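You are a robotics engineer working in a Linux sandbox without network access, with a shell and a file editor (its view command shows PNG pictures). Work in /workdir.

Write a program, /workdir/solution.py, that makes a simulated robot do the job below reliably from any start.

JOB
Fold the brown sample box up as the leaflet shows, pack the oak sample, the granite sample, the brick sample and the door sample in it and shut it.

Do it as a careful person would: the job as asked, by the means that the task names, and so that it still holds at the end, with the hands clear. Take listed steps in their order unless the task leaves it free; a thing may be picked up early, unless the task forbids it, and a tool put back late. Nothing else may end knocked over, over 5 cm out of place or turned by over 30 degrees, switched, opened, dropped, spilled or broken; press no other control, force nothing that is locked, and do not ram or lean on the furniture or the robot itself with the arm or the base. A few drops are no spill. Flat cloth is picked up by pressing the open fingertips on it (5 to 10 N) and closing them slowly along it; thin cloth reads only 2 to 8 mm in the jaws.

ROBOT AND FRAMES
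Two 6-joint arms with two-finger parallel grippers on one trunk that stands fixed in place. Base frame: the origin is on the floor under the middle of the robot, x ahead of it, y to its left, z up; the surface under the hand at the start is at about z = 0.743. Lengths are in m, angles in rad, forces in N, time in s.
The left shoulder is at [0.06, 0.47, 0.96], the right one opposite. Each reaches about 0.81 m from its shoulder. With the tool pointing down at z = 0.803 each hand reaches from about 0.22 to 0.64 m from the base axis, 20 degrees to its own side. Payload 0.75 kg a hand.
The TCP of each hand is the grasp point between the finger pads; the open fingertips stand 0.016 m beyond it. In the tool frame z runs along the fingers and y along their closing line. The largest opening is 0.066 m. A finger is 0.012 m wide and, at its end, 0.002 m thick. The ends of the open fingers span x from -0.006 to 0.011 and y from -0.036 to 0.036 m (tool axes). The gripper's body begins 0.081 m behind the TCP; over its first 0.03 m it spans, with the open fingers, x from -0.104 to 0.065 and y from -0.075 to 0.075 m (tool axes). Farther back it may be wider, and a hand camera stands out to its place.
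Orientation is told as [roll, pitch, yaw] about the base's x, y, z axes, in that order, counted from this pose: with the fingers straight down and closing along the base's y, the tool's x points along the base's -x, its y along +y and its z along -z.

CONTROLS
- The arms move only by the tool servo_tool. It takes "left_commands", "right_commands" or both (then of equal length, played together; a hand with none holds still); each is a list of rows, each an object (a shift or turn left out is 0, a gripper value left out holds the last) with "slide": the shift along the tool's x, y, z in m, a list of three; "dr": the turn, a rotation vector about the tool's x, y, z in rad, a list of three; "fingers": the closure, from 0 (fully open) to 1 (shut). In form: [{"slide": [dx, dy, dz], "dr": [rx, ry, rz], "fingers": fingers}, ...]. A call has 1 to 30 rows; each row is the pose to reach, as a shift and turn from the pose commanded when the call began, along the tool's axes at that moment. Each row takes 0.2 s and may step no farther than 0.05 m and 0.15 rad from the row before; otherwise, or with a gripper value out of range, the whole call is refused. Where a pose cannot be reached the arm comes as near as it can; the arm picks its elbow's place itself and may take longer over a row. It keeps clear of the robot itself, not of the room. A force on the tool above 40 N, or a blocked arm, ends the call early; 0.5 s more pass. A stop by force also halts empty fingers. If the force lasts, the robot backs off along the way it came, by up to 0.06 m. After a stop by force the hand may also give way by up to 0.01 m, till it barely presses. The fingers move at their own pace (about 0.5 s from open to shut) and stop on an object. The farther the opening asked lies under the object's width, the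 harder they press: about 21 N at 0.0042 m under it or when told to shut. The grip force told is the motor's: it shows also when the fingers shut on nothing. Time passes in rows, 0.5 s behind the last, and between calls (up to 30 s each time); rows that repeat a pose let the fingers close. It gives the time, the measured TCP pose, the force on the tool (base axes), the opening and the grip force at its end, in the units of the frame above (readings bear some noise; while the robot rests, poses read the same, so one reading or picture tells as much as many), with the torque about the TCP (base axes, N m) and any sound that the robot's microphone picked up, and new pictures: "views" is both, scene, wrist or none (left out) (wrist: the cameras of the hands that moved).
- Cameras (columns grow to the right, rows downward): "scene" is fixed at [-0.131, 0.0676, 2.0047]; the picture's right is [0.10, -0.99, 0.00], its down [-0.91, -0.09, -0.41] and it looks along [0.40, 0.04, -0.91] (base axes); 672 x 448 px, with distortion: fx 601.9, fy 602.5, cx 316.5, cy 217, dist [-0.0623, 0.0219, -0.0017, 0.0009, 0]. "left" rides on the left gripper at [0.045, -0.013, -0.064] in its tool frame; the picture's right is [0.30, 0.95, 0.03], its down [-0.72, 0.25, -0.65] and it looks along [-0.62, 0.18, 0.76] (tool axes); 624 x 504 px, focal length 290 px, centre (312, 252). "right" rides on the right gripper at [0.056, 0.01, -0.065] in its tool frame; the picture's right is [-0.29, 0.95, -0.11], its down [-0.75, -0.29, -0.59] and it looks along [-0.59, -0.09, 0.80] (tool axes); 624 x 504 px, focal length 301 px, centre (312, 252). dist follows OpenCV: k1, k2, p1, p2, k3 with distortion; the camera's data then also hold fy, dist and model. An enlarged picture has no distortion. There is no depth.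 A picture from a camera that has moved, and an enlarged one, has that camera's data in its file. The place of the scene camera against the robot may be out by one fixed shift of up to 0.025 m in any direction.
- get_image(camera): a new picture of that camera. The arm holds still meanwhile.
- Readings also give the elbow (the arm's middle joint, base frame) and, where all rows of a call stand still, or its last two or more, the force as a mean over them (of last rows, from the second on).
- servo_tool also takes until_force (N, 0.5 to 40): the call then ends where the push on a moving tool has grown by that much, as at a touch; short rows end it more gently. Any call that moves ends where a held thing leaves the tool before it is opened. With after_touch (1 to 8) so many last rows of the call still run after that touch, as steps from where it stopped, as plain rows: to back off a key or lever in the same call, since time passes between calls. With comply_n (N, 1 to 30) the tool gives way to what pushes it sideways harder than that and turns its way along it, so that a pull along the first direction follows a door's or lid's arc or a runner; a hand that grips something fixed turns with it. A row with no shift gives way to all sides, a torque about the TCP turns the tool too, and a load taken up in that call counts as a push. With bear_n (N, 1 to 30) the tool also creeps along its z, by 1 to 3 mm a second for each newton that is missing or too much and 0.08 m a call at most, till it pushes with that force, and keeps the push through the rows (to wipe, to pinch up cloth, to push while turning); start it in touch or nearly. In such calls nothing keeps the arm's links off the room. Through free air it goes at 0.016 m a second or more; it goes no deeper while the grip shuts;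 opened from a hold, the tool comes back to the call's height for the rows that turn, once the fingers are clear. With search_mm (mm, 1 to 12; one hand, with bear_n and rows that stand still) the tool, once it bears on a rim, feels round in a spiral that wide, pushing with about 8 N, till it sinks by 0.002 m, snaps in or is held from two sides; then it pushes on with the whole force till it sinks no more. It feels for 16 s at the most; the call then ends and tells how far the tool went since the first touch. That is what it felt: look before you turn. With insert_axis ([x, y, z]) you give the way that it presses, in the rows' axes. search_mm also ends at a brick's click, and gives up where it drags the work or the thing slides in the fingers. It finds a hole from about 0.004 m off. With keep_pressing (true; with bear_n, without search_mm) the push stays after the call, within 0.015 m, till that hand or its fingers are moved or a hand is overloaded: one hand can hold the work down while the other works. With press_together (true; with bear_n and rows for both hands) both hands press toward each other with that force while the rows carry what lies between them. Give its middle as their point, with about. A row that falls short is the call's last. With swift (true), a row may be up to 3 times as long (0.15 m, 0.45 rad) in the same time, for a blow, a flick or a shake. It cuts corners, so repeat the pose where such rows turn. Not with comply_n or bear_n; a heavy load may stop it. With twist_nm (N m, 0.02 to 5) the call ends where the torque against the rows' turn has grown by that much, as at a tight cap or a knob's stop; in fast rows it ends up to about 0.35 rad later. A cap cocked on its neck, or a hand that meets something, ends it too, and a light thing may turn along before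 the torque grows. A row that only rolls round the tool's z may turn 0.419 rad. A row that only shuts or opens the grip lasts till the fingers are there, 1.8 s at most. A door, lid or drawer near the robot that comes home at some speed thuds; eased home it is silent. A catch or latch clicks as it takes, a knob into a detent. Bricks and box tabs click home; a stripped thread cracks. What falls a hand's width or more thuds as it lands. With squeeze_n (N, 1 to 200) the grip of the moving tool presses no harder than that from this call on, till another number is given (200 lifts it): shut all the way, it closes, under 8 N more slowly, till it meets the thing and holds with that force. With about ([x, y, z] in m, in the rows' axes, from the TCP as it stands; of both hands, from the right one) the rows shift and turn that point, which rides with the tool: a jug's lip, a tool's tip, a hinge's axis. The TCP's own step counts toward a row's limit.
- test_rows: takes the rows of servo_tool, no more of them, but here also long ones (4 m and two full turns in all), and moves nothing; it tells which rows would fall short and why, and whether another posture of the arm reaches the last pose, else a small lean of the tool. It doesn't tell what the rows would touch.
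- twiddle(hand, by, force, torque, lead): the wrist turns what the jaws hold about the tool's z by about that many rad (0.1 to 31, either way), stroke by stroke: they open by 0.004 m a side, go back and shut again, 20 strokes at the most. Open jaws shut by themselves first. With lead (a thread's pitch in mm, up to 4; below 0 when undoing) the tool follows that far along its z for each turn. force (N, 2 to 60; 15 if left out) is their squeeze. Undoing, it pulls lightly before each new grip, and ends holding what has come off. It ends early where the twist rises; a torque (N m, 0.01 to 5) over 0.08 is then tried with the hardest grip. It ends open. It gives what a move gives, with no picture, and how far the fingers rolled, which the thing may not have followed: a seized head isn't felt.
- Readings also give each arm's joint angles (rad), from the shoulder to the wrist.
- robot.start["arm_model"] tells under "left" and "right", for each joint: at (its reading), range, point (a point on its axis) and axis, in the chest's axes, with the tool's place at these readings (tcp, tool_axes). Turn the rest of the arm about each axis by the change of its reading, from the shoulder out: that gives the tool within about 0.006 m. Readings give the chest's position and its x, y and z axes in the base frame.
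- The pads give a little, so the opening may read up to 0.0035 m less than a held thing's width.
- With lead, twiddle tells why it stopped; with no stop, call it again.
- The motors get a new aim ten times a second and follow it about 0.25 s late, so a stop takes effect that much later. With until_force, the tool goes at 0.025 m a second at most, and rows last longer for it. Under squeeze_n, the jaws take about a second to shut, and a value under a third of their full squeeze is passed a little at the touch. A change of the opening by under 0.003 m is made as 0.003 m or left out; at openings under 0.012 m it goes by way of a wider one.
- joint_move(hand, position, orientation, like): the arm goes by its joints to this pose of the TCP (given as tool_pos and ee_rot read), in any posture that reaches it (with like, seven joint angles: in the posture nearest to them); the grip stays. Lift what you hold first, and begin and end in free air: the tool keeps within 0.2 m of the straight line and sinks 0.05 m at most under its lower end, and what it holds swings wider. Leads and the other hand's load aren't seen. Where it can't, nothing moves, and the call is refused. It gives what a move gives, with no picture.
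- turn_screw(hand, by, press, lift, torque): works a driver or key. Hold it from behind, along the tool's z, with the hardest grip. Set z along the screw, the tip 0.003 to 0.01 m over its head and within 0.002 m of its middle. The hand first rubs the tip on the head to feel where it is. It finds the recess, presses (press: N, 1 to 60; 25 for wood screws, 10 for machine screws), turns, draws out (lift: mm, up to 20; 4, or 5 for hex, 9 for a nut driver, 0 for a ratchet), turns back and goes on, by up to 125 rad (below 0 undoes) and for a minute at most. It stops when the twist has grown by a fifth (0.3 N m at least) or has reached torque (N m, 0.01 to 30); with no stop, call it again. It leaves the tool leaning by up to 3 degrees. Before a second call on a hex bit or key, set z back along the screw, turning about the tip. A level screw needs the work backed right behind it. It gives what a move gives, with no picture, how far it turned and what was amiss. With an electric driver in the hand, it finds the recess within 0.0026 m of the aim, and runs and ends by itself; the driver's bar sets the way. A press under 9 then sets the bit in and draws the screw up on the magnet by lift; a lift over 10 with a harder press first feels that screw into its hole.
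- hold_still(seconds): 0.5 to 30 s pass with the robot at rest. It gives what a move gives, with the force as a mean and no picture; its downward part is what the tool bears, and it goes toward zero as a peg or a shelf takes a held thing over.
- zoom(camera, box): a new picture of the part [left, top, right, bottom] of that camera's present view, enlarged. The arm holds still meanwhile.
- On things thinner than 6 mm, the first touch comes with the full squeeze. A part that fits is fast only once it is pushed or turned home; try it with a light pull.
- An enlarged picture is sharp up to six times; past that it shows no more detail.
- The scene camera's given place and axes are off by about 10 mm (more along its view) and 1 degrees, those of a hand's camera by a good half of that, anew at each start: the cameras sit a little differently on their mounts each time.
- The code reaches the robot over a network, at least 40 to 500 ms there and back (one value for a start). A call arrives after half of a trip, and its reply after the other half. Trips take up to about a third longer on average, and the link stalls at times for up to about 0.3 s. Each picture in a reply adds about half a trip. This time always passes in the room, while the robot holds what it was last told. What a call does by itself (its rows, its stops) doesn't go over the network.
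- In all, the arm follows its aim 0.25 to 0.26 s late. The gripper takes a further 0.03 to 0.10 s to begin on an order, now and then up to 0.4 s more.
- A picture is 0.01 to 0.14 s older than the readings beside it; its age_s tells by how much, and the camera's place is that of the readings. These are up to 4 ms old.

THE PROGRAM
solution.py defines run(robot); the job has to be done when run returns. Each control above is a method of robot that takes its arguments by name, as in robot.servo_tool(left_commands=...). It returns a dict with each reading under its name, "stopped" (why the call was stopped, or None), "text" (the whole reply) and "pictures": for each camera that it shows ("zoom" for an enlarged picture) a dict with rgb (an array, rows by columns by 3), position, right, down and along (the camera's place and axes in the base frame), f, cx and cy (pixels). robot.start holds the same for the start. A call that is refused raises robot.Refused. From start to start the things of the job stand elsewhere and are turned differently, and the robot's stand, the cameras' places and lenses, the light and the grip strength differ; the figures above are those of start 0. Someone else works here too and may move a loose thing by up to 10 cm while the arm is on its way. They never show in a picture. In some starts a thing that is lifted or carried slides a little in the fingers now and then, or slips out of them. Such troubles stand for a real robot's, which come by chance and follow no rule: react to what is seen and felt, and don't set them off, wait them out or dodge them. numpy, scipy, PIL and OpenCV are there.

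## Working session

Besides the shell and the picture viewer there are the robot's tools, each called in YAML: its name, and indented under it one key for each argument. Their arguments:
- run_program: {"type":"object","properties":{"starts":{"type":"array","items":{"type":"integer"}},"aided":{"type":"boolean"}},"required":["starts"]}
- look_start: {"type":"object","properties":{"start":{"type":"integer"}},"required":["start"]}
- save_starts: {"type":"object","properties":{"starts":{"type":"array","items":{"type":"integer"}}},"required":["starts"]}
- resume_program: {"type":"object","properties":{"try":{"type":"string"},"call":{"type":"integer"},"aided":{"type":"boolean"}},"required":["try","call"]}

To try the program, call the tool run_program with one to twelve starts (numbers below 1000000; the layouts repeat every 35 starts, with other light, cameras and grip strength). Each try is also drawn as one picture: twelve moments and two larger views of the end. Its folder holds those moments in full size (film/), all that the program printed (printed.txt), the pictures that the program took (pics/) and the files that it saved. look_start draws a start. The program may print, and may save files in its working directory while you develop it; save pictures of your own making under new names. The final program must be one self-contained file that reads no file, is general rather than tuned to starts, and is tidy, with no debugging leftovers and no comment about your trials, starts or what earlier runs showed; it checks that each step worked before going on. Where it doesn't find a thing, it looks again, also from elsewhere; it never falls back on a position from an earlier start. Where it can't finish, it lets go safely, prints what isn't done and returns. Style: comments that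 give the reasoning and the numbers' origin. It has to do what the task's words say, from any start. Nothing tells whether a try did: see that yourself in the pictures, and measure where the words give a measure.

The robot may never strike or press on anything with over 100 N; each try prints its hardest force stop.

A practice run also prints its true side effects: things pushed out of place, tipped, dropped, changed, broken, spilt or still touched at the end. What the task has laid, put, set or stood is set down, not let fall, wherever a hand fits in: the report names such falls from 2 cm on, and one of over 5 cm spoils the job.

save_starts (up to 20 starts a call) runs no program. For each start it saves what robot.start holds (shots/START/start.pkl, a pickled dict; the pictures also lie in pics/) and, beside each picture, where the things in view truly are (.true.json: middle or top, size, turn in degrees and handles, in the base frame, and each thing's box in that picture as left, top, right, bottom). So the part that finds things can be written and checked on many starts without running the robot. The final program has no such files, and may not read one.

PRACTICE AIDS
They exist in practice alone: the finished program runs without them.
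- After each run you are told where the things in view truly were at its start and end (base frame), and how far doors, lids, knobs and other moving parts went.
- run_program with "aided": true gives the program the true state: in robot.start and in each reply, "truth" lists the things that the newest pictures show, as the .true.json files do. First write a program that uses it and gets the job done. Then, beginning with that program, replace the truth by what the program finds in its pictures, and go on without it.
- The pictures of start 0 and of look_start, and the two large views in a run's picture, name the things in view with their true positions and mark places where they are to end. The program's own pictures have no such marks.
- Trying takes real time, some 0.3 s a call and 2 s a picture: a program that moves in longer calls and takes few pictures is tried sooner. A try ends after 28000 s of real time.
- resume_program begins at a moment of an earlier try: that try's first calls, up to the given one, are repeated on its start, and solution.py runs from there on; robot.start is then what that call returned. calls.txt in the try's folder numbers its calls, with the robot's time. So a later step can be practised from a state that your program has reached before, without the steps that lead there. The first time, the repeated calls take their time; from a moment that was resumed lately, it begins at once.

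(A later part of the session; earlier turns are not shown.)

```bash
cd /workdir && cat src/p7*.py src/p9*.py
```

```text
# ------------------------------------------------------------------------------------- looking and getting ready

TABLE_ABOUT = 743.0
# Standpoints for calibration: the point of the blank to look at, the camera's offset from it and the hand's roll.
# They begin high, while the arm's error is unknown, and spread over the tilts and rolls that folding needs.
LEFT_STANDPOINTS = [((0, 60), (-90, 0, 330), 0), ((0, 0), (20, -60, 290), -40), ((0, 200), (-40, 90, 280), 40),
                    ((0, 260), (-20, -110, 200), 85), ((-70, 230), (70, 0, 190), 10), ((90, 200), (-140, 0, 170), -10),
                    ((100, 0), (20, 0, 190), 0), ((-100, 0), (-50, -30, 200), 25), ((0, -130), (0, 110, 200), -70),
                    ((0, -120), (-30, -110, 200), -110), ((60, -60), (-130, 0, 210), -170), ((0, 180), (0, 20, 230), -150)]
RIGHT_STANDPOINTS = [((0, -110), (-50, -140, 330), 70), ((0, -130), (-120, -200, 260), 30),
                     ((0, -130), (60, -200, 260), 110), ((0, -140), (0, -60, 240), 150),
                     ((0, -140), (-40, -100, 220), 0), ((0, -140), (0, -260, 220), 80)]


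class Bench:
    """The robot at the table: what it knows of the things there, and how it looks and gets ready for a step."""

    def __init__(self, robot):
        self.robot = robot
        self.left, self.right = Arm(robot, "left"), Arm(robot, "right")
        self.box = self.room = None
        self.table_colour, self.front_locked = {}, False

    def travel(self, arm, T, width=None, holding=False):
        top = self.box.corners()[:, 2].max() if arm is self.left else 0
        arm.travel(T, max(top + 35, self.box.z + 70), width, holding)

    def park(self, arm):
        self.travel(arm, hand_pose([280, 440 if arm is self.left else -330, 970]), WIDEST)

    def picture(self, arm):
        return hand_view(arm, self.robot.get_image(camera=arm.side)["pictures"][arm.side])

    def scene(self, *earlier):
        """A view of the scene camera.  The arms are black, so with earlier pictures they can be taken out."""
        picture = self.robot.get_image(camera="scene")["pictures"]["scene"]
        view = View(picture, camera_pose(picture))
        for other in earlier:
            view.rgb = np.where((other.rgb.sum(-1) > 1.15 * view.rgb.sum(-1))[..., None], other.rgb, view.rgb)
        view.hide_platform()
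        return view

    def view_from(self, arm, target, offset, roll=0.0):
        """Look at the target just past the fingertips, from as near to target + offset as there is room for."""
        sight, options = unit(22 * X - arm.mount[:3, 3] * (1, 0.5, 1)), []
        for change in grid(range(-120, 121, 30), range(-240, 121, 30), (0, 40, 80), (-30, 0, 30)):
            eye = target + offset + change[:3]
            R = (hand_pose(eye, target - eye, np.r_[polar(1, 90 + roll + change[3]), 0])[:3, :3]
                 @ hand_pose(eye, sight)[:3, :3].T)
            options.append((norm(change), pose(R, eye - R @ arm.mount[:3, 3])))
        change, poses = map(np.array, zip(*options))
        leeway = self.room.leeway(arm, poses[:, None])
        if leeway.max() < 15:
            raise Setback("there is no room to look from")
        self.travel(arm, poses[np.where(leeway < 15, np.inf, change).argmin()], WIDEST)
        return self.picture(arm)

    def find_blank(self):
        """Find the flat blank with the scene camera, anywhere within the left arm's reach."""
        views = [self.scene()]
        for arm, y in ((self.right, -330), (self.left, 440), (self.left, 200), (self.left, 650)):
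            arm.travel(hand_pose([280, y, 1000]), 1000, WIDEST)
            if arm is self.right:
                continue
            views.append(self.scene(*views))
            blank = Box(np.r_[380, 260, 0, np.zeros(len(CREASES))], TABLE_ABOUT)
            views[-1].seek_card(blank)
            blank = search(views[-1:], search(views[-1:], blank, 240, 60, 14, 4), 20, 6, 5, 1.5)
            fit = refine(views[-1:], blank, np.r_[20, 20, 5, blank.values[3:]], (8, 0.012))
            if fit.points > 120:
                return blank, views[-1]
        raise Setback("the flat box was not found")

    def sight_blank(self, arm, standpoints, sightings):
        """Calibrate an arm on the flat blank, from standpoints given as (point of the blank, offset, roll)."""
        for point, offset, roll in standpoints:
            try:
                view = self.view_from(arm, moved(self.box.pose, (*point, 0)), offset, roll)
                sighting = sighting_of(self.box, arm, view)
            except Setback:
                continue
            if sighting:
                sightings.append(sighting)
                self.box = calibrate(list(dict.fromkeys((self.left, arm))), sightings, [], self.box)
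        if sum(sighting.arm is arm for sighting in sightings) < 4:
            raise Setback(f"the {arm.side} hand's camera does not make out the flat box")

    def touch_blank(self, point):
        """The left arm's joint readings with its shut fingers resting on the blank, near this point of it."""
        arm, points = self.left, grid(range(-70, 71, 20), range(-60, 261, 20), [CARD])
        poses = np.array([hand_pose(at) for at in moved(self.box.pose, points)])
        tight = np.maximum(20 - self.room.leeway(arm, poses[:, None]), 0)
        T = poses[(norm(points[:, :2] - point, axis=1) + 20 * tight).argmin()]
        if not self.hover(Way(raised(T, 50), 0)):
            raise Setback("the box was moved during the calibration")
        arm.move(raised(T, 10), pace=12)
        for depth in range(0, 13, 3):
            arm.move(raised(T, -depth), press=3, pace=5)
            if arm.reading("ft_force")[2] > 6:  # Friction alone reads as up to 4 N.
                return posture(arm.side, arm.read())
        raise Setback("the box was not felt where it was seen")

    def survey(self):
        """Find the blank, calibrate both arms and the scene camera on it, and find the leaflet."""
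        self.box, scene = self.find_blank()
        self.room, sightings = Room(self.box), []
        self.left.error, self.right.error = np.zeros((2, len(Arm.ERROR_SIZE)))
        self.sight_blank(self.left, LEFT_STANDPOINTS, sightings)
        scene = self.scene(scene)
        self.park(self.left)
        self.sight_blank(self.right, RIGHT_STANDPOINTS, sightings)
        self.park(self.right)
        scene.seek_card(self.box)
        seen = search([scene], search([scene], self.box, 80, 6, 8, 2), 10, 3, 4, 1)
        fit = refine([scene], seen, np.r_[20, 20, 5, seen.values[3:]], (8, 0.012))
        scene.eye = self.box.pose @ inv(fit.thing.pose) @ fit.eyes[0]
        for sighting in sightings:
            sighting.view.eye = sighting.arm.camera(sighting.q)
        views = [sighting.view for sighting in sightings] + [scene]
        colours = [view.colours_round(self.box) for view in views]
        for arm in (self.left, self.right):
            self.table_colour[arm.side] = np.median([c[1] for c, s in zip(colours, sightings) if s.arm is arm], 0)
        self.room = Room(self.box)
        leaflet, agreement = find_leaflet(views, colours, self.box)
        if agreement > 0.5:
            self.room.leaflet = leaflet
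            self.room.bears(leaflet.corners())
        touches = [self.touch_blank(point) for point in ((60, -40), (0, 40), (40, 220))]
        self.box = calibrate([self.left, self.right], sightings, touches, self.box)
        self.room.z = self.box.z

    def look(self, *unsure, focus=(0, 0, 20), offsets=((-100, -60, 260), (40, 70, 260))):
        """Measure the box from two sides; if it is not made out, from higher up as well."""
        target, views = moved(self.box.pose, focus), []
        for group in (offsets, ((-60, 100, 400), (-60, -100, 400))):
            for offset in sorted(group, key=lambda offset: norm(target + offset - self.left.aim()[:3, 3])):
                views.append(self.view_from(self.left, target, offset, self.box.values[2]))
            fit = measure(views, self.box, unsure)
            if fit.points > 60 and fit.share > 0.6:
                self.box = fit.thing
                return views
        raise Setback("the box does not look as it should")

    def hover(self, way):
        """Go to the first point of a step, and tell whether the box is still where it was."""
        self.travel(self.left, way.pose, way.width)
        return in_place(self.picture(self.left), self.box) > 0.5

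    def pinch(self, thinnest=0.8, thickest=5.0):
        self.left.squeeze = 200
        self.left.fingers(0)
        if not thinnest < self.left.opening() < thickest:
            raise Setback("the fingers have not got hold of the card")

    def handles(self):
        """Hand poses, in the box's frame, that hold it by a standing wall."""
        walls = [(side, 0) for side in ("near side", "far side") if self.box[side] > 70]
        return [inv(self.box.pose) @ across(self.box.crease(wall), Style(0, flip), (middle, 33), 89)
                for (wall, middle), flip in product([("front wall", -3.5)] if self.front_locked else walls, (1, -1))]

    def slide_to(self, place):
        """Slide the box over the table: by a wall, or else under the fingertips, which cannot turn it."""
        arm, ends = self.left, lying([self.box.values[:3], place], self.box.z)
        if self.handles():
            start, goal = ends @ max(self.handles(), key=lambda hold: self.room.leeway(arm, ends @ hold))
            if not self.hover(Way(start @ shift(-40 * Z), 46)) and self.was_moved():
                return
            arm.move(start, pace=10)
            self.pinch(thickest=12)
            arm.follow([Way(goal)] * 2, pace=14)
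        else:
            # The card creeps some 10 mm behind the fingertips.
            start, goal = ends @ hand_pose((20, 0, CARD))
            if not self.hover(Way(raised(start, 40), WIDEST)) and self.was_moved():
                return
            arm.move(start, press=6, pace=6)
            arm.move(shift(8 * unit(goal[:3, 3] - start[:3, 3])) @ goal, press=12, pace=10)
        self.box.values[:3] = place
        arm.let_go(max(arm.opening(), 36), 45)

    def was_moved(self):
        before = self.box.values[:3].copy()
        self.look()
        return norm((self.box.values[:3] - before) * (1, 1, 3)) > 6

    def make_room(self, plan, leans=(0,), **looking):
        """Put the box where there is room for the ways plan(box, style).  Returns the style."""
        for slides_left in (3, 2, 1, 0):
            place, style, leeway = self.room.choose(self.left, self.box, plan, leans, bool(self.handles()))
            if leeway < -7:
                break
            if norm((place - self.box.values[:3]) * (1, 1, 3)) <= max(0, leeway - 4 * slides_left) / 2:
                return style
            if slides_left:
                self.slide_to(place)
                self.look(**looking)
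        raise Setback("there is no room for this step")

    def approach(self, plan, leans=(0,), **looking):
        """Make room for a step and go to its first point.  Returns the style."""
        style = self.make_room(plan, leans, **looking)
        if not self.hover(plan(self.box, style)[0]):
            if self.was_moved():
                raise Setback("the box has been moved")
            self.hover(plan(self.box, style)[0])
        return style
# ----------------------------------------------------------------------------------------------------- packing

SAMPLES = 4
# Holds on a sample, in its frame: across its width, upright or leaning along it to reach farther.  The pads'
# middle lies 3 mm along the hand's x, and 7 mm above the table the fingertips clear it at any lean.
HOLDS = [(abs(lean), hand_pose((4 * sin(lean), 0, 7), (sin(lean), 0, -cos(lean)), flip * Y) @ shift(-3 * X))
         for lean in (0, -20, 20, -35, 35, -45, 45) for flip in (1, -1)]
UPRIGHT = [hold for lean, hold in HOLDS if lean == 0]


class Packer(Bench):
    """Finding the samples, bringing them within the left hand's reach and laying them in the tray."""

    packed = 0

    def samples_in(self, views, xs, ys):
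        """The samples that the views show on the table, within the grid xs by ys."""
        found = []
        for at, _ in sample_spots(views, self.box.z, xs, ys):
            fit = fit_sample(views, at, self.box.z)
            if is_sample(fit) and all(norm(fit.thing.values[:2] - other.values[:2]) > 35 for other in found):
                found.append(fit.thing)
        return found

    def for_samples(self, arm, view):
        for thing in (self.box, self.room.leaflet):
            for solid in thing.solids():
                view.hide(moved(thing.pose, (solid[:, None] + grid((-4, 4), (-4, 4), [0])).reshape(-1, 3)))
        view.seek_samples(self.table_colour[arm.side], self.box.z)
        return view

    def find_samples(self):
        """Look over the table, from more and more places, till all samples that are not yet packed are found."""
        views = []
        for arm, standpoints in (
                (self.right, [((420, -160), 20), ((460, 0), 110), ((340, -40), -30)]),
                (self.right, [((580, -150), 60), ((280, -240), 80), ((450, -300), -20)]),
                (self.left, [((330, 130), -30), ((520, 150), -90), ((400, 350), 30)])):
            self.park(self.left if arm is self.right else self.right)
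            for at, roll in standpoints:
                offset = 340 * Z - 70 * np.r_[unit(at - SHOULDER[arm.side][:2]), 0]
                views.append(self.for_samples(arm, self.view_from(arm, np.r_[at, self.box.z], offset, roll)))
            self.room.samples = self.samples_in(views, range(180, 760, 8), range(-380, 420, 8))
            if len(self.room.samples) >= SAMPLES - self.packed:
                break
        self.park(arm)
        del self.room.samples[SAMPLES - self.packed:]
        for sample in self.room.samples:
            self.room.bears(sample.corners())


class Job(Folder, Packer):
    """The steps of the job.  Each looks at what it has done, and may be begun anew after a setback."""

    def fold_flap(self, name, low, aim):
        top = bend_for(aim)
        for _ in range(8):
            if self.box[name] >= low:
                return
            if self.box[name] < 12:
                self.pry_up(name)
                self.look(name, **self.flap_focus(name))
            else:
                self.bend(name, top)
                self.look(name, **self.flap_focus(name))
                top = min(top + min(aim - self.box[name], 6) / 0.63, 176)
        raise Setback(f"the {name} does not stay folded")

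    def fold_ear(self, name, low=77, aim=84):
        top = bend_for(aim) + 5
        for _ in range(4):
            if self.box[name] >= low:
                return
            self.turn_ear(name, top)
            self.look(name)
            top = min(top + min(aim - self.box[name], 6) / 0.63, 162)
        raise Setback(f"the {name} does not stay folded")

    def raise_front(self):
        if self.box["front wall"] < 30:
            self.tip_forward()
            self.look("front wall")
        if self.box["front wall"] < 30:
            raise Setback("the front wall has not come up")

    def lock_front(self):
        if not self.front_locked:
            self.roll_front()
            self.look("front wall")
        if not self.front_locked:
            raise Setback("the inner wall's tabs have not clicked home")

    def crease_back(self):
        if self.box["bottom"] < 20:
            self.swing_tray(94, 94, 38)
            self.look("bottom", focus=(0, 80, 40))
        if self.box["bottom"] < 20:
            raise Setback("the back wall has not been creased")

    def set_tray_down(self):
        if self.box["bottom"] > 10:
            self.swing_tray(0)
            self.box["back wall"] = 35
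            self.look("back wall", focus=(0, 80, 40))
        if self.box["back wall"] < 15:
            raise Setback("the tray does not stand on the table")

    def shut(self):
        self.close_lid()
        self.look("lid")

    def steps(self):
        sides = ("far", "near")
        return ([self.survey, self.find_samples]
                + [partial(self.fold_flap, f"{side} side", 83, 87) for side in sides]
                + [partial(self.fold_ear, f"{side} front ear") for side in sides]
                + [self.raise_front, self.lock_front]
                + [partial(self.fold_ear, f"{side} back ear") for side in sides]
                + [self.crease_back]
                + [partial(self.fold_flap, f"{side} wing", 93, 98) for side in sides]
                + [partial(self.fold_flap, "tuck", 56, 63), self.set_tray_down, self.shut])
```

```bash
cd /workdir && cat src/p8*.py; cat dev/harness.py dev/show.py dev/l.py dev/fake.py; cat lg py build.py ed.py
```

```text
# ----------------------------------------------------------------------------------------------------- folding

LEANS = (0, -8, 8, -16, 16, -24, 24)


def rest_angle(bent_to):
    """Where a crease stays once it has been bent this far: it is elastic up to about 12 degrees, and keeps
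    some 0.63 of the rest."""
    return 0.63 * (bent_to - 11)


def bend_for(rest):
    return 11 + rest / 0.63


def joined(stages):
    return lambda box, style: sum(stages(box, style), [])


class Folder(Bench):
    """The ways of folding.  The box weighs next to nothing, so in each the table takes the counter force."""

    def flap_focus(self, name):
        return dict(focus=PANELS[name].crease[:3, 3] * (0.5, 0.85, 1))

    def lean_share(self, style):
        """Which fingertip bears the hand: 1 for the outer one alone, -1 for the inner one."""
        axes, force = self.left.at()[:3, :3], self.left.reading("ft_force")
        torque = 1e3 * self.left.reading("torque") - np.cross(TIP_BEYOND_TCP * axes[:, 2], force)
        return torque @ np.cross(style.flip * axes[:, 1], Z) / max(force[2], 12) / (self.left.opening() / 2)

    def pry_up(self, name):
        """Start a flap that lies flat.  One fingertip stands behind its crease, the other on the table at its
        edge; they squeeze, and as the hand leans over the crease, friction takes the edge along."""
        arm, width, press = self.left, PANELS[name].width, 22
        wide = min(WIDEST, width + 14)
        tilt = -np.degrees(CARD / wide) - 1

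        def way(box, style, tilt, opening, grip=None, press=press):
            foot = (width + 4.5 - wide - max(tilt, 0) / 15, CARD / 2)
            return Way(across(box.crease(name), style, foot, 90 + tilt, -opening / 2), grip, press)

        def plan(box, style):
            ways = [way(box, style, t, wide) for t in (tilt, 15, 30, 45)]
            return [Way(raised(ways[0].pose, 25), wide)] + ways

        style = self.approach(plan, LEANS[:5], **self.flap_focus(name))
        at = partial(way, self.box, style)
        arm.squeeze = 15
        arm.move(raised(at(tilt, wide).pose, 7), pace=6)
        arm.settle()
        arm.follow([at(tilt, wide, press=3)], pace=4)
        # The outer fingertip lands first.  Lean back till the inner one bears most: then both are down.  It must
        # bear 25 N, or its friction (0.6) cannot hold the squeeze.
        for _ in range(10):
            arm.bear([at(tilt, wide)], 26, 28, pace=4, planted=True)
            share = self.lean_share(style)
            if share > -0.35:
                tilt += 0.8 + 0.6 * min(share, 1)
            elif arm.reading("ft_force")[2] > 23:
                break
        arm.bear([at(tilt, wide - d, width - 3) for d in (1, 3, 4.5, 4.5, 4.5)], 26, 28, per_call=5, planted=True)
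        held = arm.opening()
        arm.bear(sweep(at, [(tilt + 1.5, held), (tilt + 12, held), (44, held)], 6), 25, 27, per_call=1)
        arm.follow(sweep(lambda tilt, press: at(tilt, held, None, press), [(44, press - 6), (22, 6)], 6))
        arm.fingers(WIDEST)
        arm.rise(30, pace=8)
        self.box[name] = 18

    def bend(self, name, top):
        """Pull a started flap upright between the closing fingers, and bend it over to the angle top."""
        arm, width = self.left, PANELS[name].width

        def stages(box, style):
            crease, start = box.crease(name), min(box[name], 90)
            depth = min(14, width * sin(start))
            radius = width - depth

            def wedge(angle, spare):
                # The outer finger lies against the flap's edge, the inner one's tip on its face.
                opening = CARD + depth / np.tan(np.radians(angle))
                tip = polar(width, angle, CARD / 2) - (0, depth)
                return Way(across(crease, style, tip, 90, min(opening, WIDEST - max(spare, 0)) / 2), opening + spare)

            def over(angle, direction, opening, grip, press):
                return Way(across(crease, style, polar(radius, angle, CARD / 2), direction, opening / 2), grip, press)

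            # Leaning past 135 degrees, the hand would meet the table.  From there on a soft grip lets the flap
            # turn on between the fingers; past 152 the upper one alone presses it down, with the hand upright.
            firm, rest = (min(top, 141), min(top, 135), CARD, 0, 4), rest_angle(top) + 5
            soft = [firm] + [(min(top, 152), 135, CARD + depth * sin(min(top, 152) - 138), 0, 12)] * int(top > 141)
            if top > 152:
                soft += [(min(top, 156), 115, 20, 20, 9), (top, 92, 24, 24, 8), (top, 92, 24, 24, 8),
                         (140, 100, 24, 24, 5), (120, 110, 20, 20, 2), (98, 98, 20, 20, 0)]
            else:
                soft += [soft[-1], firm, (rest, rest, CARD, 0, 0)]
            spare = 12 if start < 60 else 28
            return ([Way(raised(wedge(start, spare).pose, 25), wedge(start, spare).width)],
                    sweep(wedge, [(start, spare), (start, -3)], 3) + sweep(wedge, [(start, -3), (90, -3)], 20),
                    sweep(over, [(90, 90, CARD, 0, 0), firm], 10), sweep(over, soft, 6))

        style = self.approach(joined(stages), LEANS, **self.flap_focus(name))
        _, upright, firm, soft = stages(self.box, style)
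        arm.squeeze = 200
        arm.settle()
        arm.follow(upright, pace=6)
        self.pinch()
        self.box[name] = rest_angle(top)
        arm.follow(firm)
        arm.squeeze = 10 if top > 141 else 200
        arm.follow(soft)
        arm.let_go(34, 35)

    def turn_ear(self, name, top):
        """Take an ear from above and turn it in, pressing down so that the box does not turn along."""
        def stages(box, style):
            crease, start, rest = box.crease(name), box[name], rest_angle(top) + 2
            up = np.sign(crease[2, 1])

            def way(angle, press, above=0, grip=0):
                return Way(crease @ turn(Y, -angle) @ hand_pose((33, up * (11 + above), 0), -up * Y, style.flip * Z),
                           grip, press)

            return ([way(start, 0, 30, 28), way(start, 0, 0, 28)],
                    sweep(way, [(start, 0), (start, 20)], 3) + sweep(way, [(start, 20), (top, 20)], 27)
                    + [way(top, 20)] * 4, sweep(way, [(top, 20), (rest, 10), (rest, 0)], 5))

        arm, style = self.left, self.approach(joined(stages))
        down, round_, back = stages(self.box, style)
        arm.follow(down, pace=8)
        arm.settle(2)
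        self.pinch()
        self.box[name] = rest_angle(top)
        arm.bear(round_, 18, 23, per_call=4)
        arm.follow(back)
        arm.let_go(30, 35)

    def tip_forward(self):
        """Crease the front wall by tipping the box over on it.  The grip on the near side is only a pivot: the
        hand drags it forward over the crease and presses down beyond it."""
        def stages(box, style):
            crease, side, corners = box.crease("front wall"), box.crease("near side"), box.corners()
            along = (inv(crease) @ side)[1, 3]

            def way(tilt, direction, drag, press):
                motion = crease @ shift(drag * X) @ turn(Y, tilt)
                back = crease[:3, :3] @ (cos(direction), 0, sin(direction))
                return Way(hand_pose(moved(motion, (-16, along, 41)) - 13 * back, -back, style.flip * crease[:3, 1]),
                           0, press, moved(motion @ inv(crease), corners))

            ways = sweep(way, [(0, 108, 0, 0), (20, 73, 15, 3), (45, 53, 30, 16), (70, 46, 35, 16), (92, 46, 35, 8),
                               (92, 46, 35, 8), (50, 88, 35, 0), (0, 138, 35, 0)])
            hold = turn(side[:3, 1], 90 - box["near side"], side[:3, 3]) @ ways[0].pose
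            return [Way(raised(hold, 40), 28), Way(hold)], ways

        arm, style = self.left, self.approach(joined(stages))
        down, over = stages(self.box, style)
        arm.follow(down, pace=8)
        arm.settle()
        self.pinch()
        self.box.values[:2] = moved(self.box.pose, -35 * Y)[:2]
        self.box["front wall"] = rest_angle(90)
        arm.bear(over, -99, 26, per_call=8)
        arm.fingers(28)
        arm.rise(60, pace=12)

    def roll_front(self):
        """Stand the front wall against the ears, roll the inner wall over them and click its tabs home."""
        def stages(box, style):
            crease, wall = box.crease("front wall"), box["front wall"]
            inner = wall + box["wall top"] + box["inner wall"]

            def way(finger, wall, inner, reach, direction, opening, drag, press):
                # One fingertip (1: the outer, -1: the inner) lies on the inner wall, this reach from its crease.
                tip = polar(55, wall) + polar(7, min(inner, 170)) + polar(reach, inner, CARD / 2) - (drag, 0)
                return Way(across(crease, style, tip, direction, finger * opening / 2),
                           opening * (opening > CARD), press)

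            def pinching(height, direction, opening, grip, press):
                return Way(across(crease, style, (-9.5, height), direction, opening / 2), grip, press)

            held = (wall, inner, 14, inner, CARD, 0, 0)
            curled, level = (92, 148, 14, 148, CARD, -10, 6), (92, 198, 14, 78, 20, 6, 22)
            return ([way(1, wall, inner, reach, inner, CARD, 0, 0)._replace(width=30) for reach in (70, 14)],
                    # Curl it over in the grip; then the outer finger presses it down while the inner slips out.
                    sweep(partial(way, 1), [held, (92, max(inner, 100), 14, max(inner, 100), CARD, -20, 1), curled,
                                            (92, 168, 14, 140, 32, 0, 12), (92, 185, 14, 110, 54, 5, 18),
                                            (92, 198, 14, 78, 54, 5, 22), level], 10),
                    # The inner finger takes over, the outer one steps behind the wall, and both close.
                    sweep(partial(way, -1), [(92, 180, 34, 78, 20, 6, 22), (92, 193, 34, 115, 20, 6, 5),
                                             (92, 193, 34, 110, 66, 8, 5), (92, 210, 34, 90, 66, 8, 6),
                                             (92, 215, 34, 90, 40, 8, 6), (92, 228, 35, 90, 32, 8, 5)], 10)
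                    + sweep(pinching, [(31, 90, 32, 32, 5), (14, 98, 26, 26, 2), (13, 98, 20, 0, 2),
                                       (13, 90, 10, 0, 6)], 6),
                    # Leaning in, the inner fingertip pushes the wall's foot over the slots.
                    sweep(pinching, [(13, 90, 10, 0, 6), (13, 98, 10, 0, 6), (5, 98, 10, 0, 6), (5, 99, 10, 0, 6),
                                     (13, 90, 10, 0, 2)], 4))

        arm, style = self.left, self.approach(joined(stages), LEANS)
        reach, curl, close, seat = stages(self.box, style)
        arm.follow(reach, pace=8)
        arm.settle()
        self.pinch()
        arm.heard = ""
        arm.bear(curl + close, -99, 28, per_call=10)
        self.box = self.box.folded({"front wall": 90, "wall top": 90, "inner wall": 90})
        for _ in range(4):
            if arm.heard.count("click") < 2 and arm.opening() < 14:
                arm.bear(seat, -99, 26, per_call=4)
        self.front_locked = "click" in arm.heard
        arm.let_go(44, 70)

    def swing_tray(self, *angles):
        """Take the tray by its front wall and swing it about the back wall's crease through these angles."""
        def stages(box, style):
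            def way(angle, press):
                tilted = box.folded({"bottom": angle})
                return Way(across(tilted.crease("front wall"), style, (-3.5, 25), 90), 0, press, tilted.corners())

            ways = sweep(way, [(angle, 3 * (angle > 60)) for angle in (box["bottom"], *angles)], 12)
            return [Way(ways[0].pose @ shift(-50 * Z), 50), Way(ways[0].pose)], ways

        arm, style = self.left, self.approach(joined(stages), LEANS)
        down, swing = stages(self.box, style)
        arm.follow(down, pace=8)
        self.pinch(6, 12)
        arm.follow(swing)
        self.box["bottom"] = angles[-1]
        arm.let_go(44, 60)

    def close_lid(self):
        """Swing the lid over with the fingers astride the tuck's fold, squeeze the tuck under so that it passes
        inside the front wall, and press the lid home."""
        def stages(box, style):
            crease, wall = box.crease("back wall"), box["back wall"] - 3

            def way(wall, lid, direction, opening, depth, press):
                # The outer fingertip lies on the lid, at this depth behind the fold.
                tip = polar(55.1, wall) + polar(153.5, lid, CARD / 2) - polar(depth, max(direction, lid))
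                return Way(across(crease, style, tip, direction, opening / 2), opening, press,
                           box.folded({"back wall": wall, "lid": lid - wall}).corners())

            def squeezed(lid, tuck):
                return 88, lid, lid + tuck / 2 - 90, 64 * cos(tuck / 2), 32, 2

            keys = [(70, 70, 105, 66, 20, 0), (96, 96, 125, 66, 20, 1), (96, 120, 125, 66, 20, 2),
                    (91, 138, 110, 66, 16, 0), (91, 150, 86, 66, 16, 2), (89, 150, 88, 58, 32, 2),
                    squeezed(152, 85), squeezed(154, 108), squeezed(165, 108),
                    (88, 167, 115, 44, 32, 4), (88, 174, 100, 55, 32, 5), (90, 181, 100, 60, 32, 12)]
            lid = wall + box["lid"]
            first = (wall, lid, np.interp(lid, (32, 70, 96, 120, 150), (75, 105, 125, 125, 86)), 66, 20, 0)
            ways = sweep(way, [first] + [key for key in keys if key[1] > min(lid, 149)], 10)
            return [Way(ways[0].pose @ shift(-75 * Z), WIDEST), ways[0]], ways

        arm, style = self.left, self.approach(joined(stages), LEANS)
        reach, swing = stages(self.box, style)
        arm.squeeze = 200
        arm.follow(reach, pace=10)
        arm.bear(swing, -99, 22, per_call=10)
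        self.box = self.box.folded({"back wall": 89, "lid": 92, "tuck": 88})
        arm.rise(60, pace=8)
"""Development wrapper: logs calls, truth and states; resumes from saved states."""
import sys, pickle, glob, time, traceback, functools, copy
import numpy as np
np.set_printoptions(precision=1,suppress=True,linewidth=220)
P=None
def _proxy(): return P
SHORT={'bottom':'b','front wall':'fw','wall top':'wt','inner wall':'iw','back wall':'bw','lid':'l','tuck':'lf','far side':'rs','near side':'ls','far front ear':'rfe','near front ear':'lfe','far back ear':'rbe','near back ear':'lbe','far wing':'rlw','near wing':'llw'}
class Proxy:
    def __init__(s,robot): s.r=robot; s.start=robot.start; s.n=0; s.log=[]; s.truth={}; s.ang={}; s.last=robot.start; s.fmax=0; s.txt=open('log.txt','w'); s.states=[]; s.meas=[]; s.depth=0
    def __reduce__(s): return _proxy,()
    def say(s,*a): a=[{k:round(v) for k,v in x.items() if abs(v)>1} if isinstance(x,dict) else x for x in a]; print(s.n,'%.0fs'%s.last['t'],' '*s.depth,*a,file=s.txt,flush=True)
    def __getattr__(s,name):
        if name.startswith('__'): raise AttributeError(name)
        f=getattr(s.r,name)
        if name=='Refused': return f
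        def call(**kw):
            try: r=f(**kw)
            except s.r.Refused as e: s.say('REFUSED',name,str(e)[:200]); raise
            s.n+=1
            if 'left_tool_pos' in r: s.last=r; s.fmax=max(s.fmax,np.linalg.norm(r['left_ft_force']))
            e={k:v for k,v in r.items() if k!='pictures'}; e['call']=name; e['n']=s.n; e['pictures']={c:{k:v for k,v in p.items() if k!='rgb'} for c,p in r.get('pictures',{}).items()}
            for c,p in r.get('pictures',{}).items(): p['id']=(s.n,c)
            if hasattr(s,'job'): e['at']=s.job.left.aim(); e['st']={h:(a.command.copy(),a.q.copy(),a.drift.copy(),kw.get(h+'_commands',[None])[-1],len(kw.get(h+'_commands',[]))) for h in ('left','right') for a in [getattr(s.job,h)]}
            s.log.append(e)
            for o in r.get('truth') or []:
                s.truth[o['name']]=o
                if 'now' in o: s.ang[''.join(w[0] for w in o['name'].split()[3:])]=o['now']
            if r.get('stopped'): s.say('STOP',r['stopped'][:110])
            for l in r['text'].split('\n'):
                if 'heard' in l or 'reach' in l: s.say('!',l[:170])
            return r
        return call
def fmt(a):
    if isinstance(a,(float,np.floating)): return '%.1f'%a
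    if isinstance(a,np.ndarray) and a.shape==(4,4): return str(a[:3,3].round())
    if hasattr(a,'values') and not callable(a.values): return str(a.values[:6])
    if callable(a): return ''
    if isinstance(a,(tuple,list)): return ' '.join(map(fmt,a))
    return str(a)[:40]
def state(job):
    b=job.box; T=P.truth.get('brown sample box'); L=P.__dict__.setdefault('shown',{}); o=[]
    for n,k in SHORT.items():
        v=(b[n],P.ang.get(k,np.nan))
        if max(abs(np.nan_to_num(np.subtract(v,L.get(n,(0,0))))))>2: L[n]=np.nan_to_num(v); o.append('%s=%.0f/%.0f'%(k,*v))
    return ' '.join(['%.0f %.0f %.1f'%tuple(b.values[:3])]+(['(d%.0f,%.0f,%.0f t%s)'%(*(b.values[:3]-[T['centre'][0]*1e3,T['centre'][1]*1e3,T['yaw']]),T.get('tilt'))] if T else [])+o).replace('/nan','')
def nearest(s):
    o=[(np.linalg.norm(np.array(o['centre'][:2])*1e3-s.values[:2]),n,o) for n,o in P.truth.items() if n.endswith('sample') and 'goal' not in n]
    if not o: return ''
    d,n,o=min(o,key=lambda x:x[0]); return '%s d%s %.0f size%s'%(n[:5],(s.values[:2]-np.array(o['centre'][:2])*1e3).round(),(s.values[2]-o['yaw']+90)%180-90,np.array(o.get('size',0))*1e3) if d<40 else '-'
def instrument(M):
    def traced(cls,name,after=None,before=True):
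        f=getattr(cls,name,None)
        if f is None: return
        @functools.wraps(f)
        def g(*a,**k):
            if before: P.say(name,fmt([getattr(x,'side',x) for x in a[1:]])); P.depth+=1
            try: r=f(*a,**k)
            except M.Setback as e:
                if not hasattr(e,'told'): e.told=1; P.say('SETBACK in',name,str(e)[:100])
                raise
            finally: P.depth-=before
            if after: after(r,*a)
            return r
        setattr(cls,name,g)
    def looked(r,job,*a): P.say('look',state(job),'n%d %.2f F%.0f'%(P.fit.points,P.fit.share,P.fmax)); P.fmax=0; keep()
    def measured(r,views,box,*a): P.fit=r; P.meas.append(dict(n=P.n,views=[(v.lens,v.eye,np.packbits(v.clear>0)) for v in views],box=(box.values.copy(),box.z),args=a,out=r.thing.values.copy(),ang=dict(P.ang),truth=dict(P.truth)))
    for n in [n for c in M.Job.__mro__[:-1] for n,f in vars(c).items() if callable(f) and n[0]!='_' and n not in ('steps','pinch','flap_focus','lean_share','work','park','travel','picture','scene','view_from','look','hover','handles','make_room','approach','for_samples','samples_in','sight_blank','touch_blank','find_blank','attempt')]: traced(M.Job,n)
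    traced(M.Job,'look',looked,False); traced(M,'measure',measured,False)
    traced(M,'in_place',lambda r,*a:r<.8 and P.say('in_place %.2f'%r),False)
    traced(M,'fit_sample',lambda r,*a:P.say('sample',r.thing.values,r.points,'%.2f'%r.share,M.is_sample(r),nearest(r.thing)),False)
    traced(M.Arm,'bear',lambda r,*a:None,False)
    traced(M.Room,'choose',lambda r,*a:P.say('choose',r[0].round(),*r[1],'lee %.0f'%r[2]),False)
    traced(M,'sighting_of',lambda r,*a:r or P.say('no sighting'),False)
    traced(M,'find_leaflet',lambda r,*a:P.say('leaflet',fmt(r)),False)
def keep():
    j=copy.copy(P.job)
    for k in ('sightings','scene_view'): j.__dict__.pop(k,None)
    P.states.append((P.n,P.last['t'],np.array(P.last['left_tool_pos']),P.step,pickle.dumps(j),dict(P.ang)))
def main(M,until=99,extra=None,step=None):
    instrument(M)
    def run(robot):
        global P; P=Proxy(robot); P.step=0; t0=time.time()
        if robot.start['t']<.5: P.job=M.Job(P)
        else:
            for f in sorted(glob.glob('/workdir/runs/*/states.pkl'))[::-1]:
                m=[s for s in pickle.load(open(f,'rb')) if abs(robot.start['t']-s[1])<1.5 and abs(s[2]-robot.start['left_tool_pos']).max()<.002]
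                if m: P.n,_,_,P.step,j,P.ang=m[-1]; P.job=pickle.loads(j); break
        if step is not None: P.step=step
        try:
            for P.step,f in list(enumerate(P.job.steps()))[P.step:until]:
                if P.n: keep()
                P.job.attempt(f) if hasattr(P.job,'attempt') else f()
            P.step=max(P.step,min(until,len(P.job.steps()))); keep()
            if extra: extra(P.job,P)
            P.say('DONE',state(P.job))
        except Exception: P.say('FAILED',[(f.name,f.lineno) for f in traceback.extract_tb(sys.exc_info()[2]) if f.name!='g'][-5:],repr(sys.exc_info()[1])[:300])
        finally:
            P.say('real %.0fs cpu %.0fs'%(time.time()-t0,time.process_time()))
            for n in ('log','states','meas'): pickle.dump(getattr(P,n),open(n+'.pkl','wb'))
    return run
import sys; sys.path[:0]=['/workdir/dev','/workdir']
from sol import *; import pickle, json, glob, time
from mont import mont
np.set_printoptions(precision=1,suppress=True,linewidth=220)
def draw(view,*things,ev=False):
    im=np.clip(view.rgb[...,::-1]*1.3,0,255).astype(np.uint8).copy()
    if ev: im=np.dstack([(127+127*view.evidence).astype(np.uint8)]*3)
    im[view.clear==0]=im[view.clear==0]//2+np.uint8([40,0,40])
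    for t,col in zip(things,[(0,255,0),(0,0,255),(255,255,0),(0,255,255)]*9):
        for u in view.pixels(moved(t.pose,Outline(view,t,4).points(t))):
            if abs(u).max()<5000: cv2.circle(im,(int(round(u[0]*8)),int(round(u[1]*8))),10,col,-1,cv2.LINE_AA,3)
    return im
def shot(i):
    T={}
    for c in ('left','right','scene'):
        for o in json.load(open(f'/workdir/shots/{i}/pics/000_{c}.true.json'))['things']: T[o['name']]=o
    b=T['brown sample box']
    return pickle.load(open(f'/workdir/shots/{i}/start.pkl','rb')),Box(np.r_[np.array(b['centre'][:2])*1e3,b['yaw'],np.zeros(15)],b['foot_top_z'][0]*1e3),T
def samples_of(T,z): return [Sample([*np.array(o['centre'][:2])*1e3,o['yaw'],*np.array(o['size'])*1e3],z) for n,o in T.items() if n.endswith('sample') and 'goal' not in n]
import harness
def rundir(r): return sorted(glob.glob('/workdir/runs/%s'%r) or glob.glob('/workdir/runs/%s*'%r))[0]
def load(r,n=10**9):
    d=rundir(r); S=pickle.load(open(d+'/states.pkl','rb')); S=[s for s in S if s[0]<=n] or S[:1]
    return pickle.load(open(d+'/log.pkl','rb')),(pickle.loads(S[-1][4]) if S else None)
def pics(r,L):
    """log number -> (camera, picture)"""
    d=rundir(r); J={}
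    for f in sorted(glob.glob(d+'/pics/*.png')):
        if '/000_' not in f: J.setdefault(f.split('_')[-1][:-4],[]).append(f)
    out={}
    for c,fs in J.items():
        fs.sort(key=lambda f:int(f.split('/')[-1].split('_')[0])); es=[e for e in L if c in e['pictures']]
        for e,f in zip(es[::-1],fs[::-1]) if len(fs)>=len(es) else zip(es,fs): out[e['n']]=(c,e['pictures'][c],f)
    return out
def view_at(L,J,PP,n):
    c,p,f=PP[n]; p=dict(p,rgb=cv2.imread(f)[...,::-1]); a=getattr(J,c); a.reply=[e for e in L if e['n']<=n and 'left_opening' in e][-1]; return hand_view(a,p)
"""l.py RUN a b crease: fingertips in a crease's frame"""
from show import *
a0,a1=int(sys.argv[2]),int(sys.argv[3]); L,J=load(sys.argv[1],a0); a=J.left; name=sys.argv[4]; H=J.box.crease(name); keys=sys.argv[5].split(',') if len(sys.argv)>5 else [harness.SHORT[name]]
for e,nx in zip(L,L[1:]+L[-1:]):
    if a0<=e['n']<=a1 and e['call']=='servo_tool':
        a.reply=e; T=inv(H)@a.at(); A=inv(H)@e['at']; f=np.sign(np.cross(T[:3,1],-T[:3,2])@-Y); o=a.opening()/2*f
        tr=(nx if nx['call'] in('get_image','zoom') else e).get('truth') or []
        ang={''.join(w[0] for w in o_['name'].split()[3:]):o_['now'] for o_ in tr if 'now' in o_}; B=[o_ for o_ in tr if o_['name']=='brown sample box']
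        print(e['n'],'in %.0f,%.1f out %.0f,%.1f a%.0f'%(*moved(T,[0,-o,0])[::2],*moved(T,[0,o,0])[::2],heading(-T[:3:2,2])),'e%.0f,%.0f'%tuple((T-A)[:3:2,3]),'F%.0f,%.0f,%.0f'%tuple(H[:3,:3].T@e['left_ft_force']),'o%.1f g%.0f'%(a.opening(),e['left_grasp_force']),*['%.0f'%ang[k] for k in keys if k in ang],*['B%.0f,%.0f,%.0f t%s'%(*moved(inv(H),np.array(b['centre'])*1e3),b.get('tilt')) for b in B])
"""An ideal robot with crude pictures; the box does just what the program expects."""
from show import *; import sol, harness, os, traceback
class Fake:
    class Refused(Exception): pass
    def __init__(s,i):
        s.start,s.B,s.T=shot(i); s.arms={h:Arm(s,h) for h in SHOULDER}; s.C={h:a.read()@shift(-16*Z) for h,a in s.arms.items()}; s.o=dict(left=66,right=66); s.t=0
    def reply(s):
        r=dict(t=s.t,stopped=None,text='heard: click'*('roll_front' in str(traceback.extract_stack()) and s.o['left']>60),pictures={})
        for h,C in s.C.items():
            if hasattr(harness.P,'job'): C=chain(h,getattr(harness.P.job,h).q)[0]@shift(-16*Z)
            r.update({h+'_tool_pos':C[:3,3]/1e3,h+'_ee_rot':Rotation.from_matrix(C[:3,:3]@HAND_DOWN).as_euler('xyz'),h+'_opening':s.o[h]/1e3,h+'_ft_force':[0,0,7*(C[2,3]-16<s.B.z+3.5)],h+'_torque':[0,0,0],h+'_grasp_force':0})
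        return r
    def servo_tool(s,**k):
        for h in SHOULDER:
            last=np.zeros(6); rows=k.get(h+'_commands',[]); assert len(rows)<=30
            for r in rows:
                v=np.r_[r['slide'],r['dr']]; assert norm(v[:3]-last[:3])<.05 and (Rotation.from_rotvec(v[3:])*Rotation.from_rotvec(last[3:]).inv()).magnitude()<.15; last=v; s.t+=.2
                if 'fingers' in r: s.o[h]=max(8 if 'swing_tray' in str(traceback.extract_stack()) else 2,66*(1-r['fingers']))
            s.C[h]=s.C[h]@nudge(last*[1e3,1e3,1e3,1,1,1])
        s.t+=.7; return s.reply()
    def joint_move(s,**k): return s.reply()
    def hold_still(s,**k): return s.reply()
    def get_image(s,camera):
        r=s.reply(); p=dict(s.start['pictures'][camera]); j=harness.P.job
        if camera!='scene':
            a=getattr(j,camera); v=View(p,chain(camera,a.q)[0]@a.mount); im=np.zeros((504,624,3),np.uint8)+np.uint8([70,90,110]); b=j.box if harness.P.step else s.B
            S=[moved(b.pose,x) for x in b.solids()]
            for x in sorted(S,key=lambda x:x[:,2].mean()): cv2.fillConvexPoly(im,cv2.convexHull((v.pixels(x)*8).astype(np.int32)),(np.array([160,120,75])*(.6+.4*abs(x[1,2]-x[0,2])/3)).tolist(),8,3)
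            for x in samples_of(s.T,s.B.z): cv2.fillConvexPoly(im,cv2.convexHull((v.pixels(x.corners())*8).astype(np.int32)),(60,160,70),8,3)
            p.update(rgb=im,position=v.eye[:3,3]/1e3,right=v.eye[:3,0],down=v.eye[:3,1],along=v.eye[:3,2])
        r['pictures']={camera:p}; return r
if __name__=='__main__':
    fl=sol.find_leaflet; sol.find_leaflet=lambda v,c,b:fl(v[-1:],c[-1:],b)
    os.makedirs('/workdir/tmp/fake',exist_ok=True); os.chdir('/workdir/tmp/fake'); run=harness.main(sol)
    for i in sys.argv[1:]: run(Fake(int(i))); print(open('log.txt').read())
#!/bin/sh
# lg RUN [grep -v pattern]
for d in /workdir/runs/$1*; do echo "== $(basename $d)"; grep -v -E "${2:-^$}" $d/log.txt | cut -c1-${W:-150}; done
#!/bin/sh
cd /workdir; python3 build.py; PYTHONPATH=dev:$PYTHONPATH python3 "$@"
import glob,sys
open('/workdir/dev/sol.py','w').write('\n\n'.join(open(f).read() for f in sorted(glob.glob('/workdir/src/p*.py'))))
"""sub(file, old, new): exact, unique replacement; cut(file, start, end, new): replace from start up to end."""
import glob
def _f(p): return glob.glob(f'/workdir/src/p{p}*.py')[0] if isinstance(p,int) else p
def sub(p,a,b):
    s=open(_f(p)).read(); assert s.count(a)==1,(s.count(a),a); open(_f(p),'w').write(s.replace(a,b))
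def cut(p,a,b,new):
    s=open(_f(p)).read(); assert s.count(a)==1,(s.count(a),a); i=s.index(a); j=s.index(b,i+1) if b else len(s); open(_f(p),'w').write(s[:i]+new+s[j:])
```

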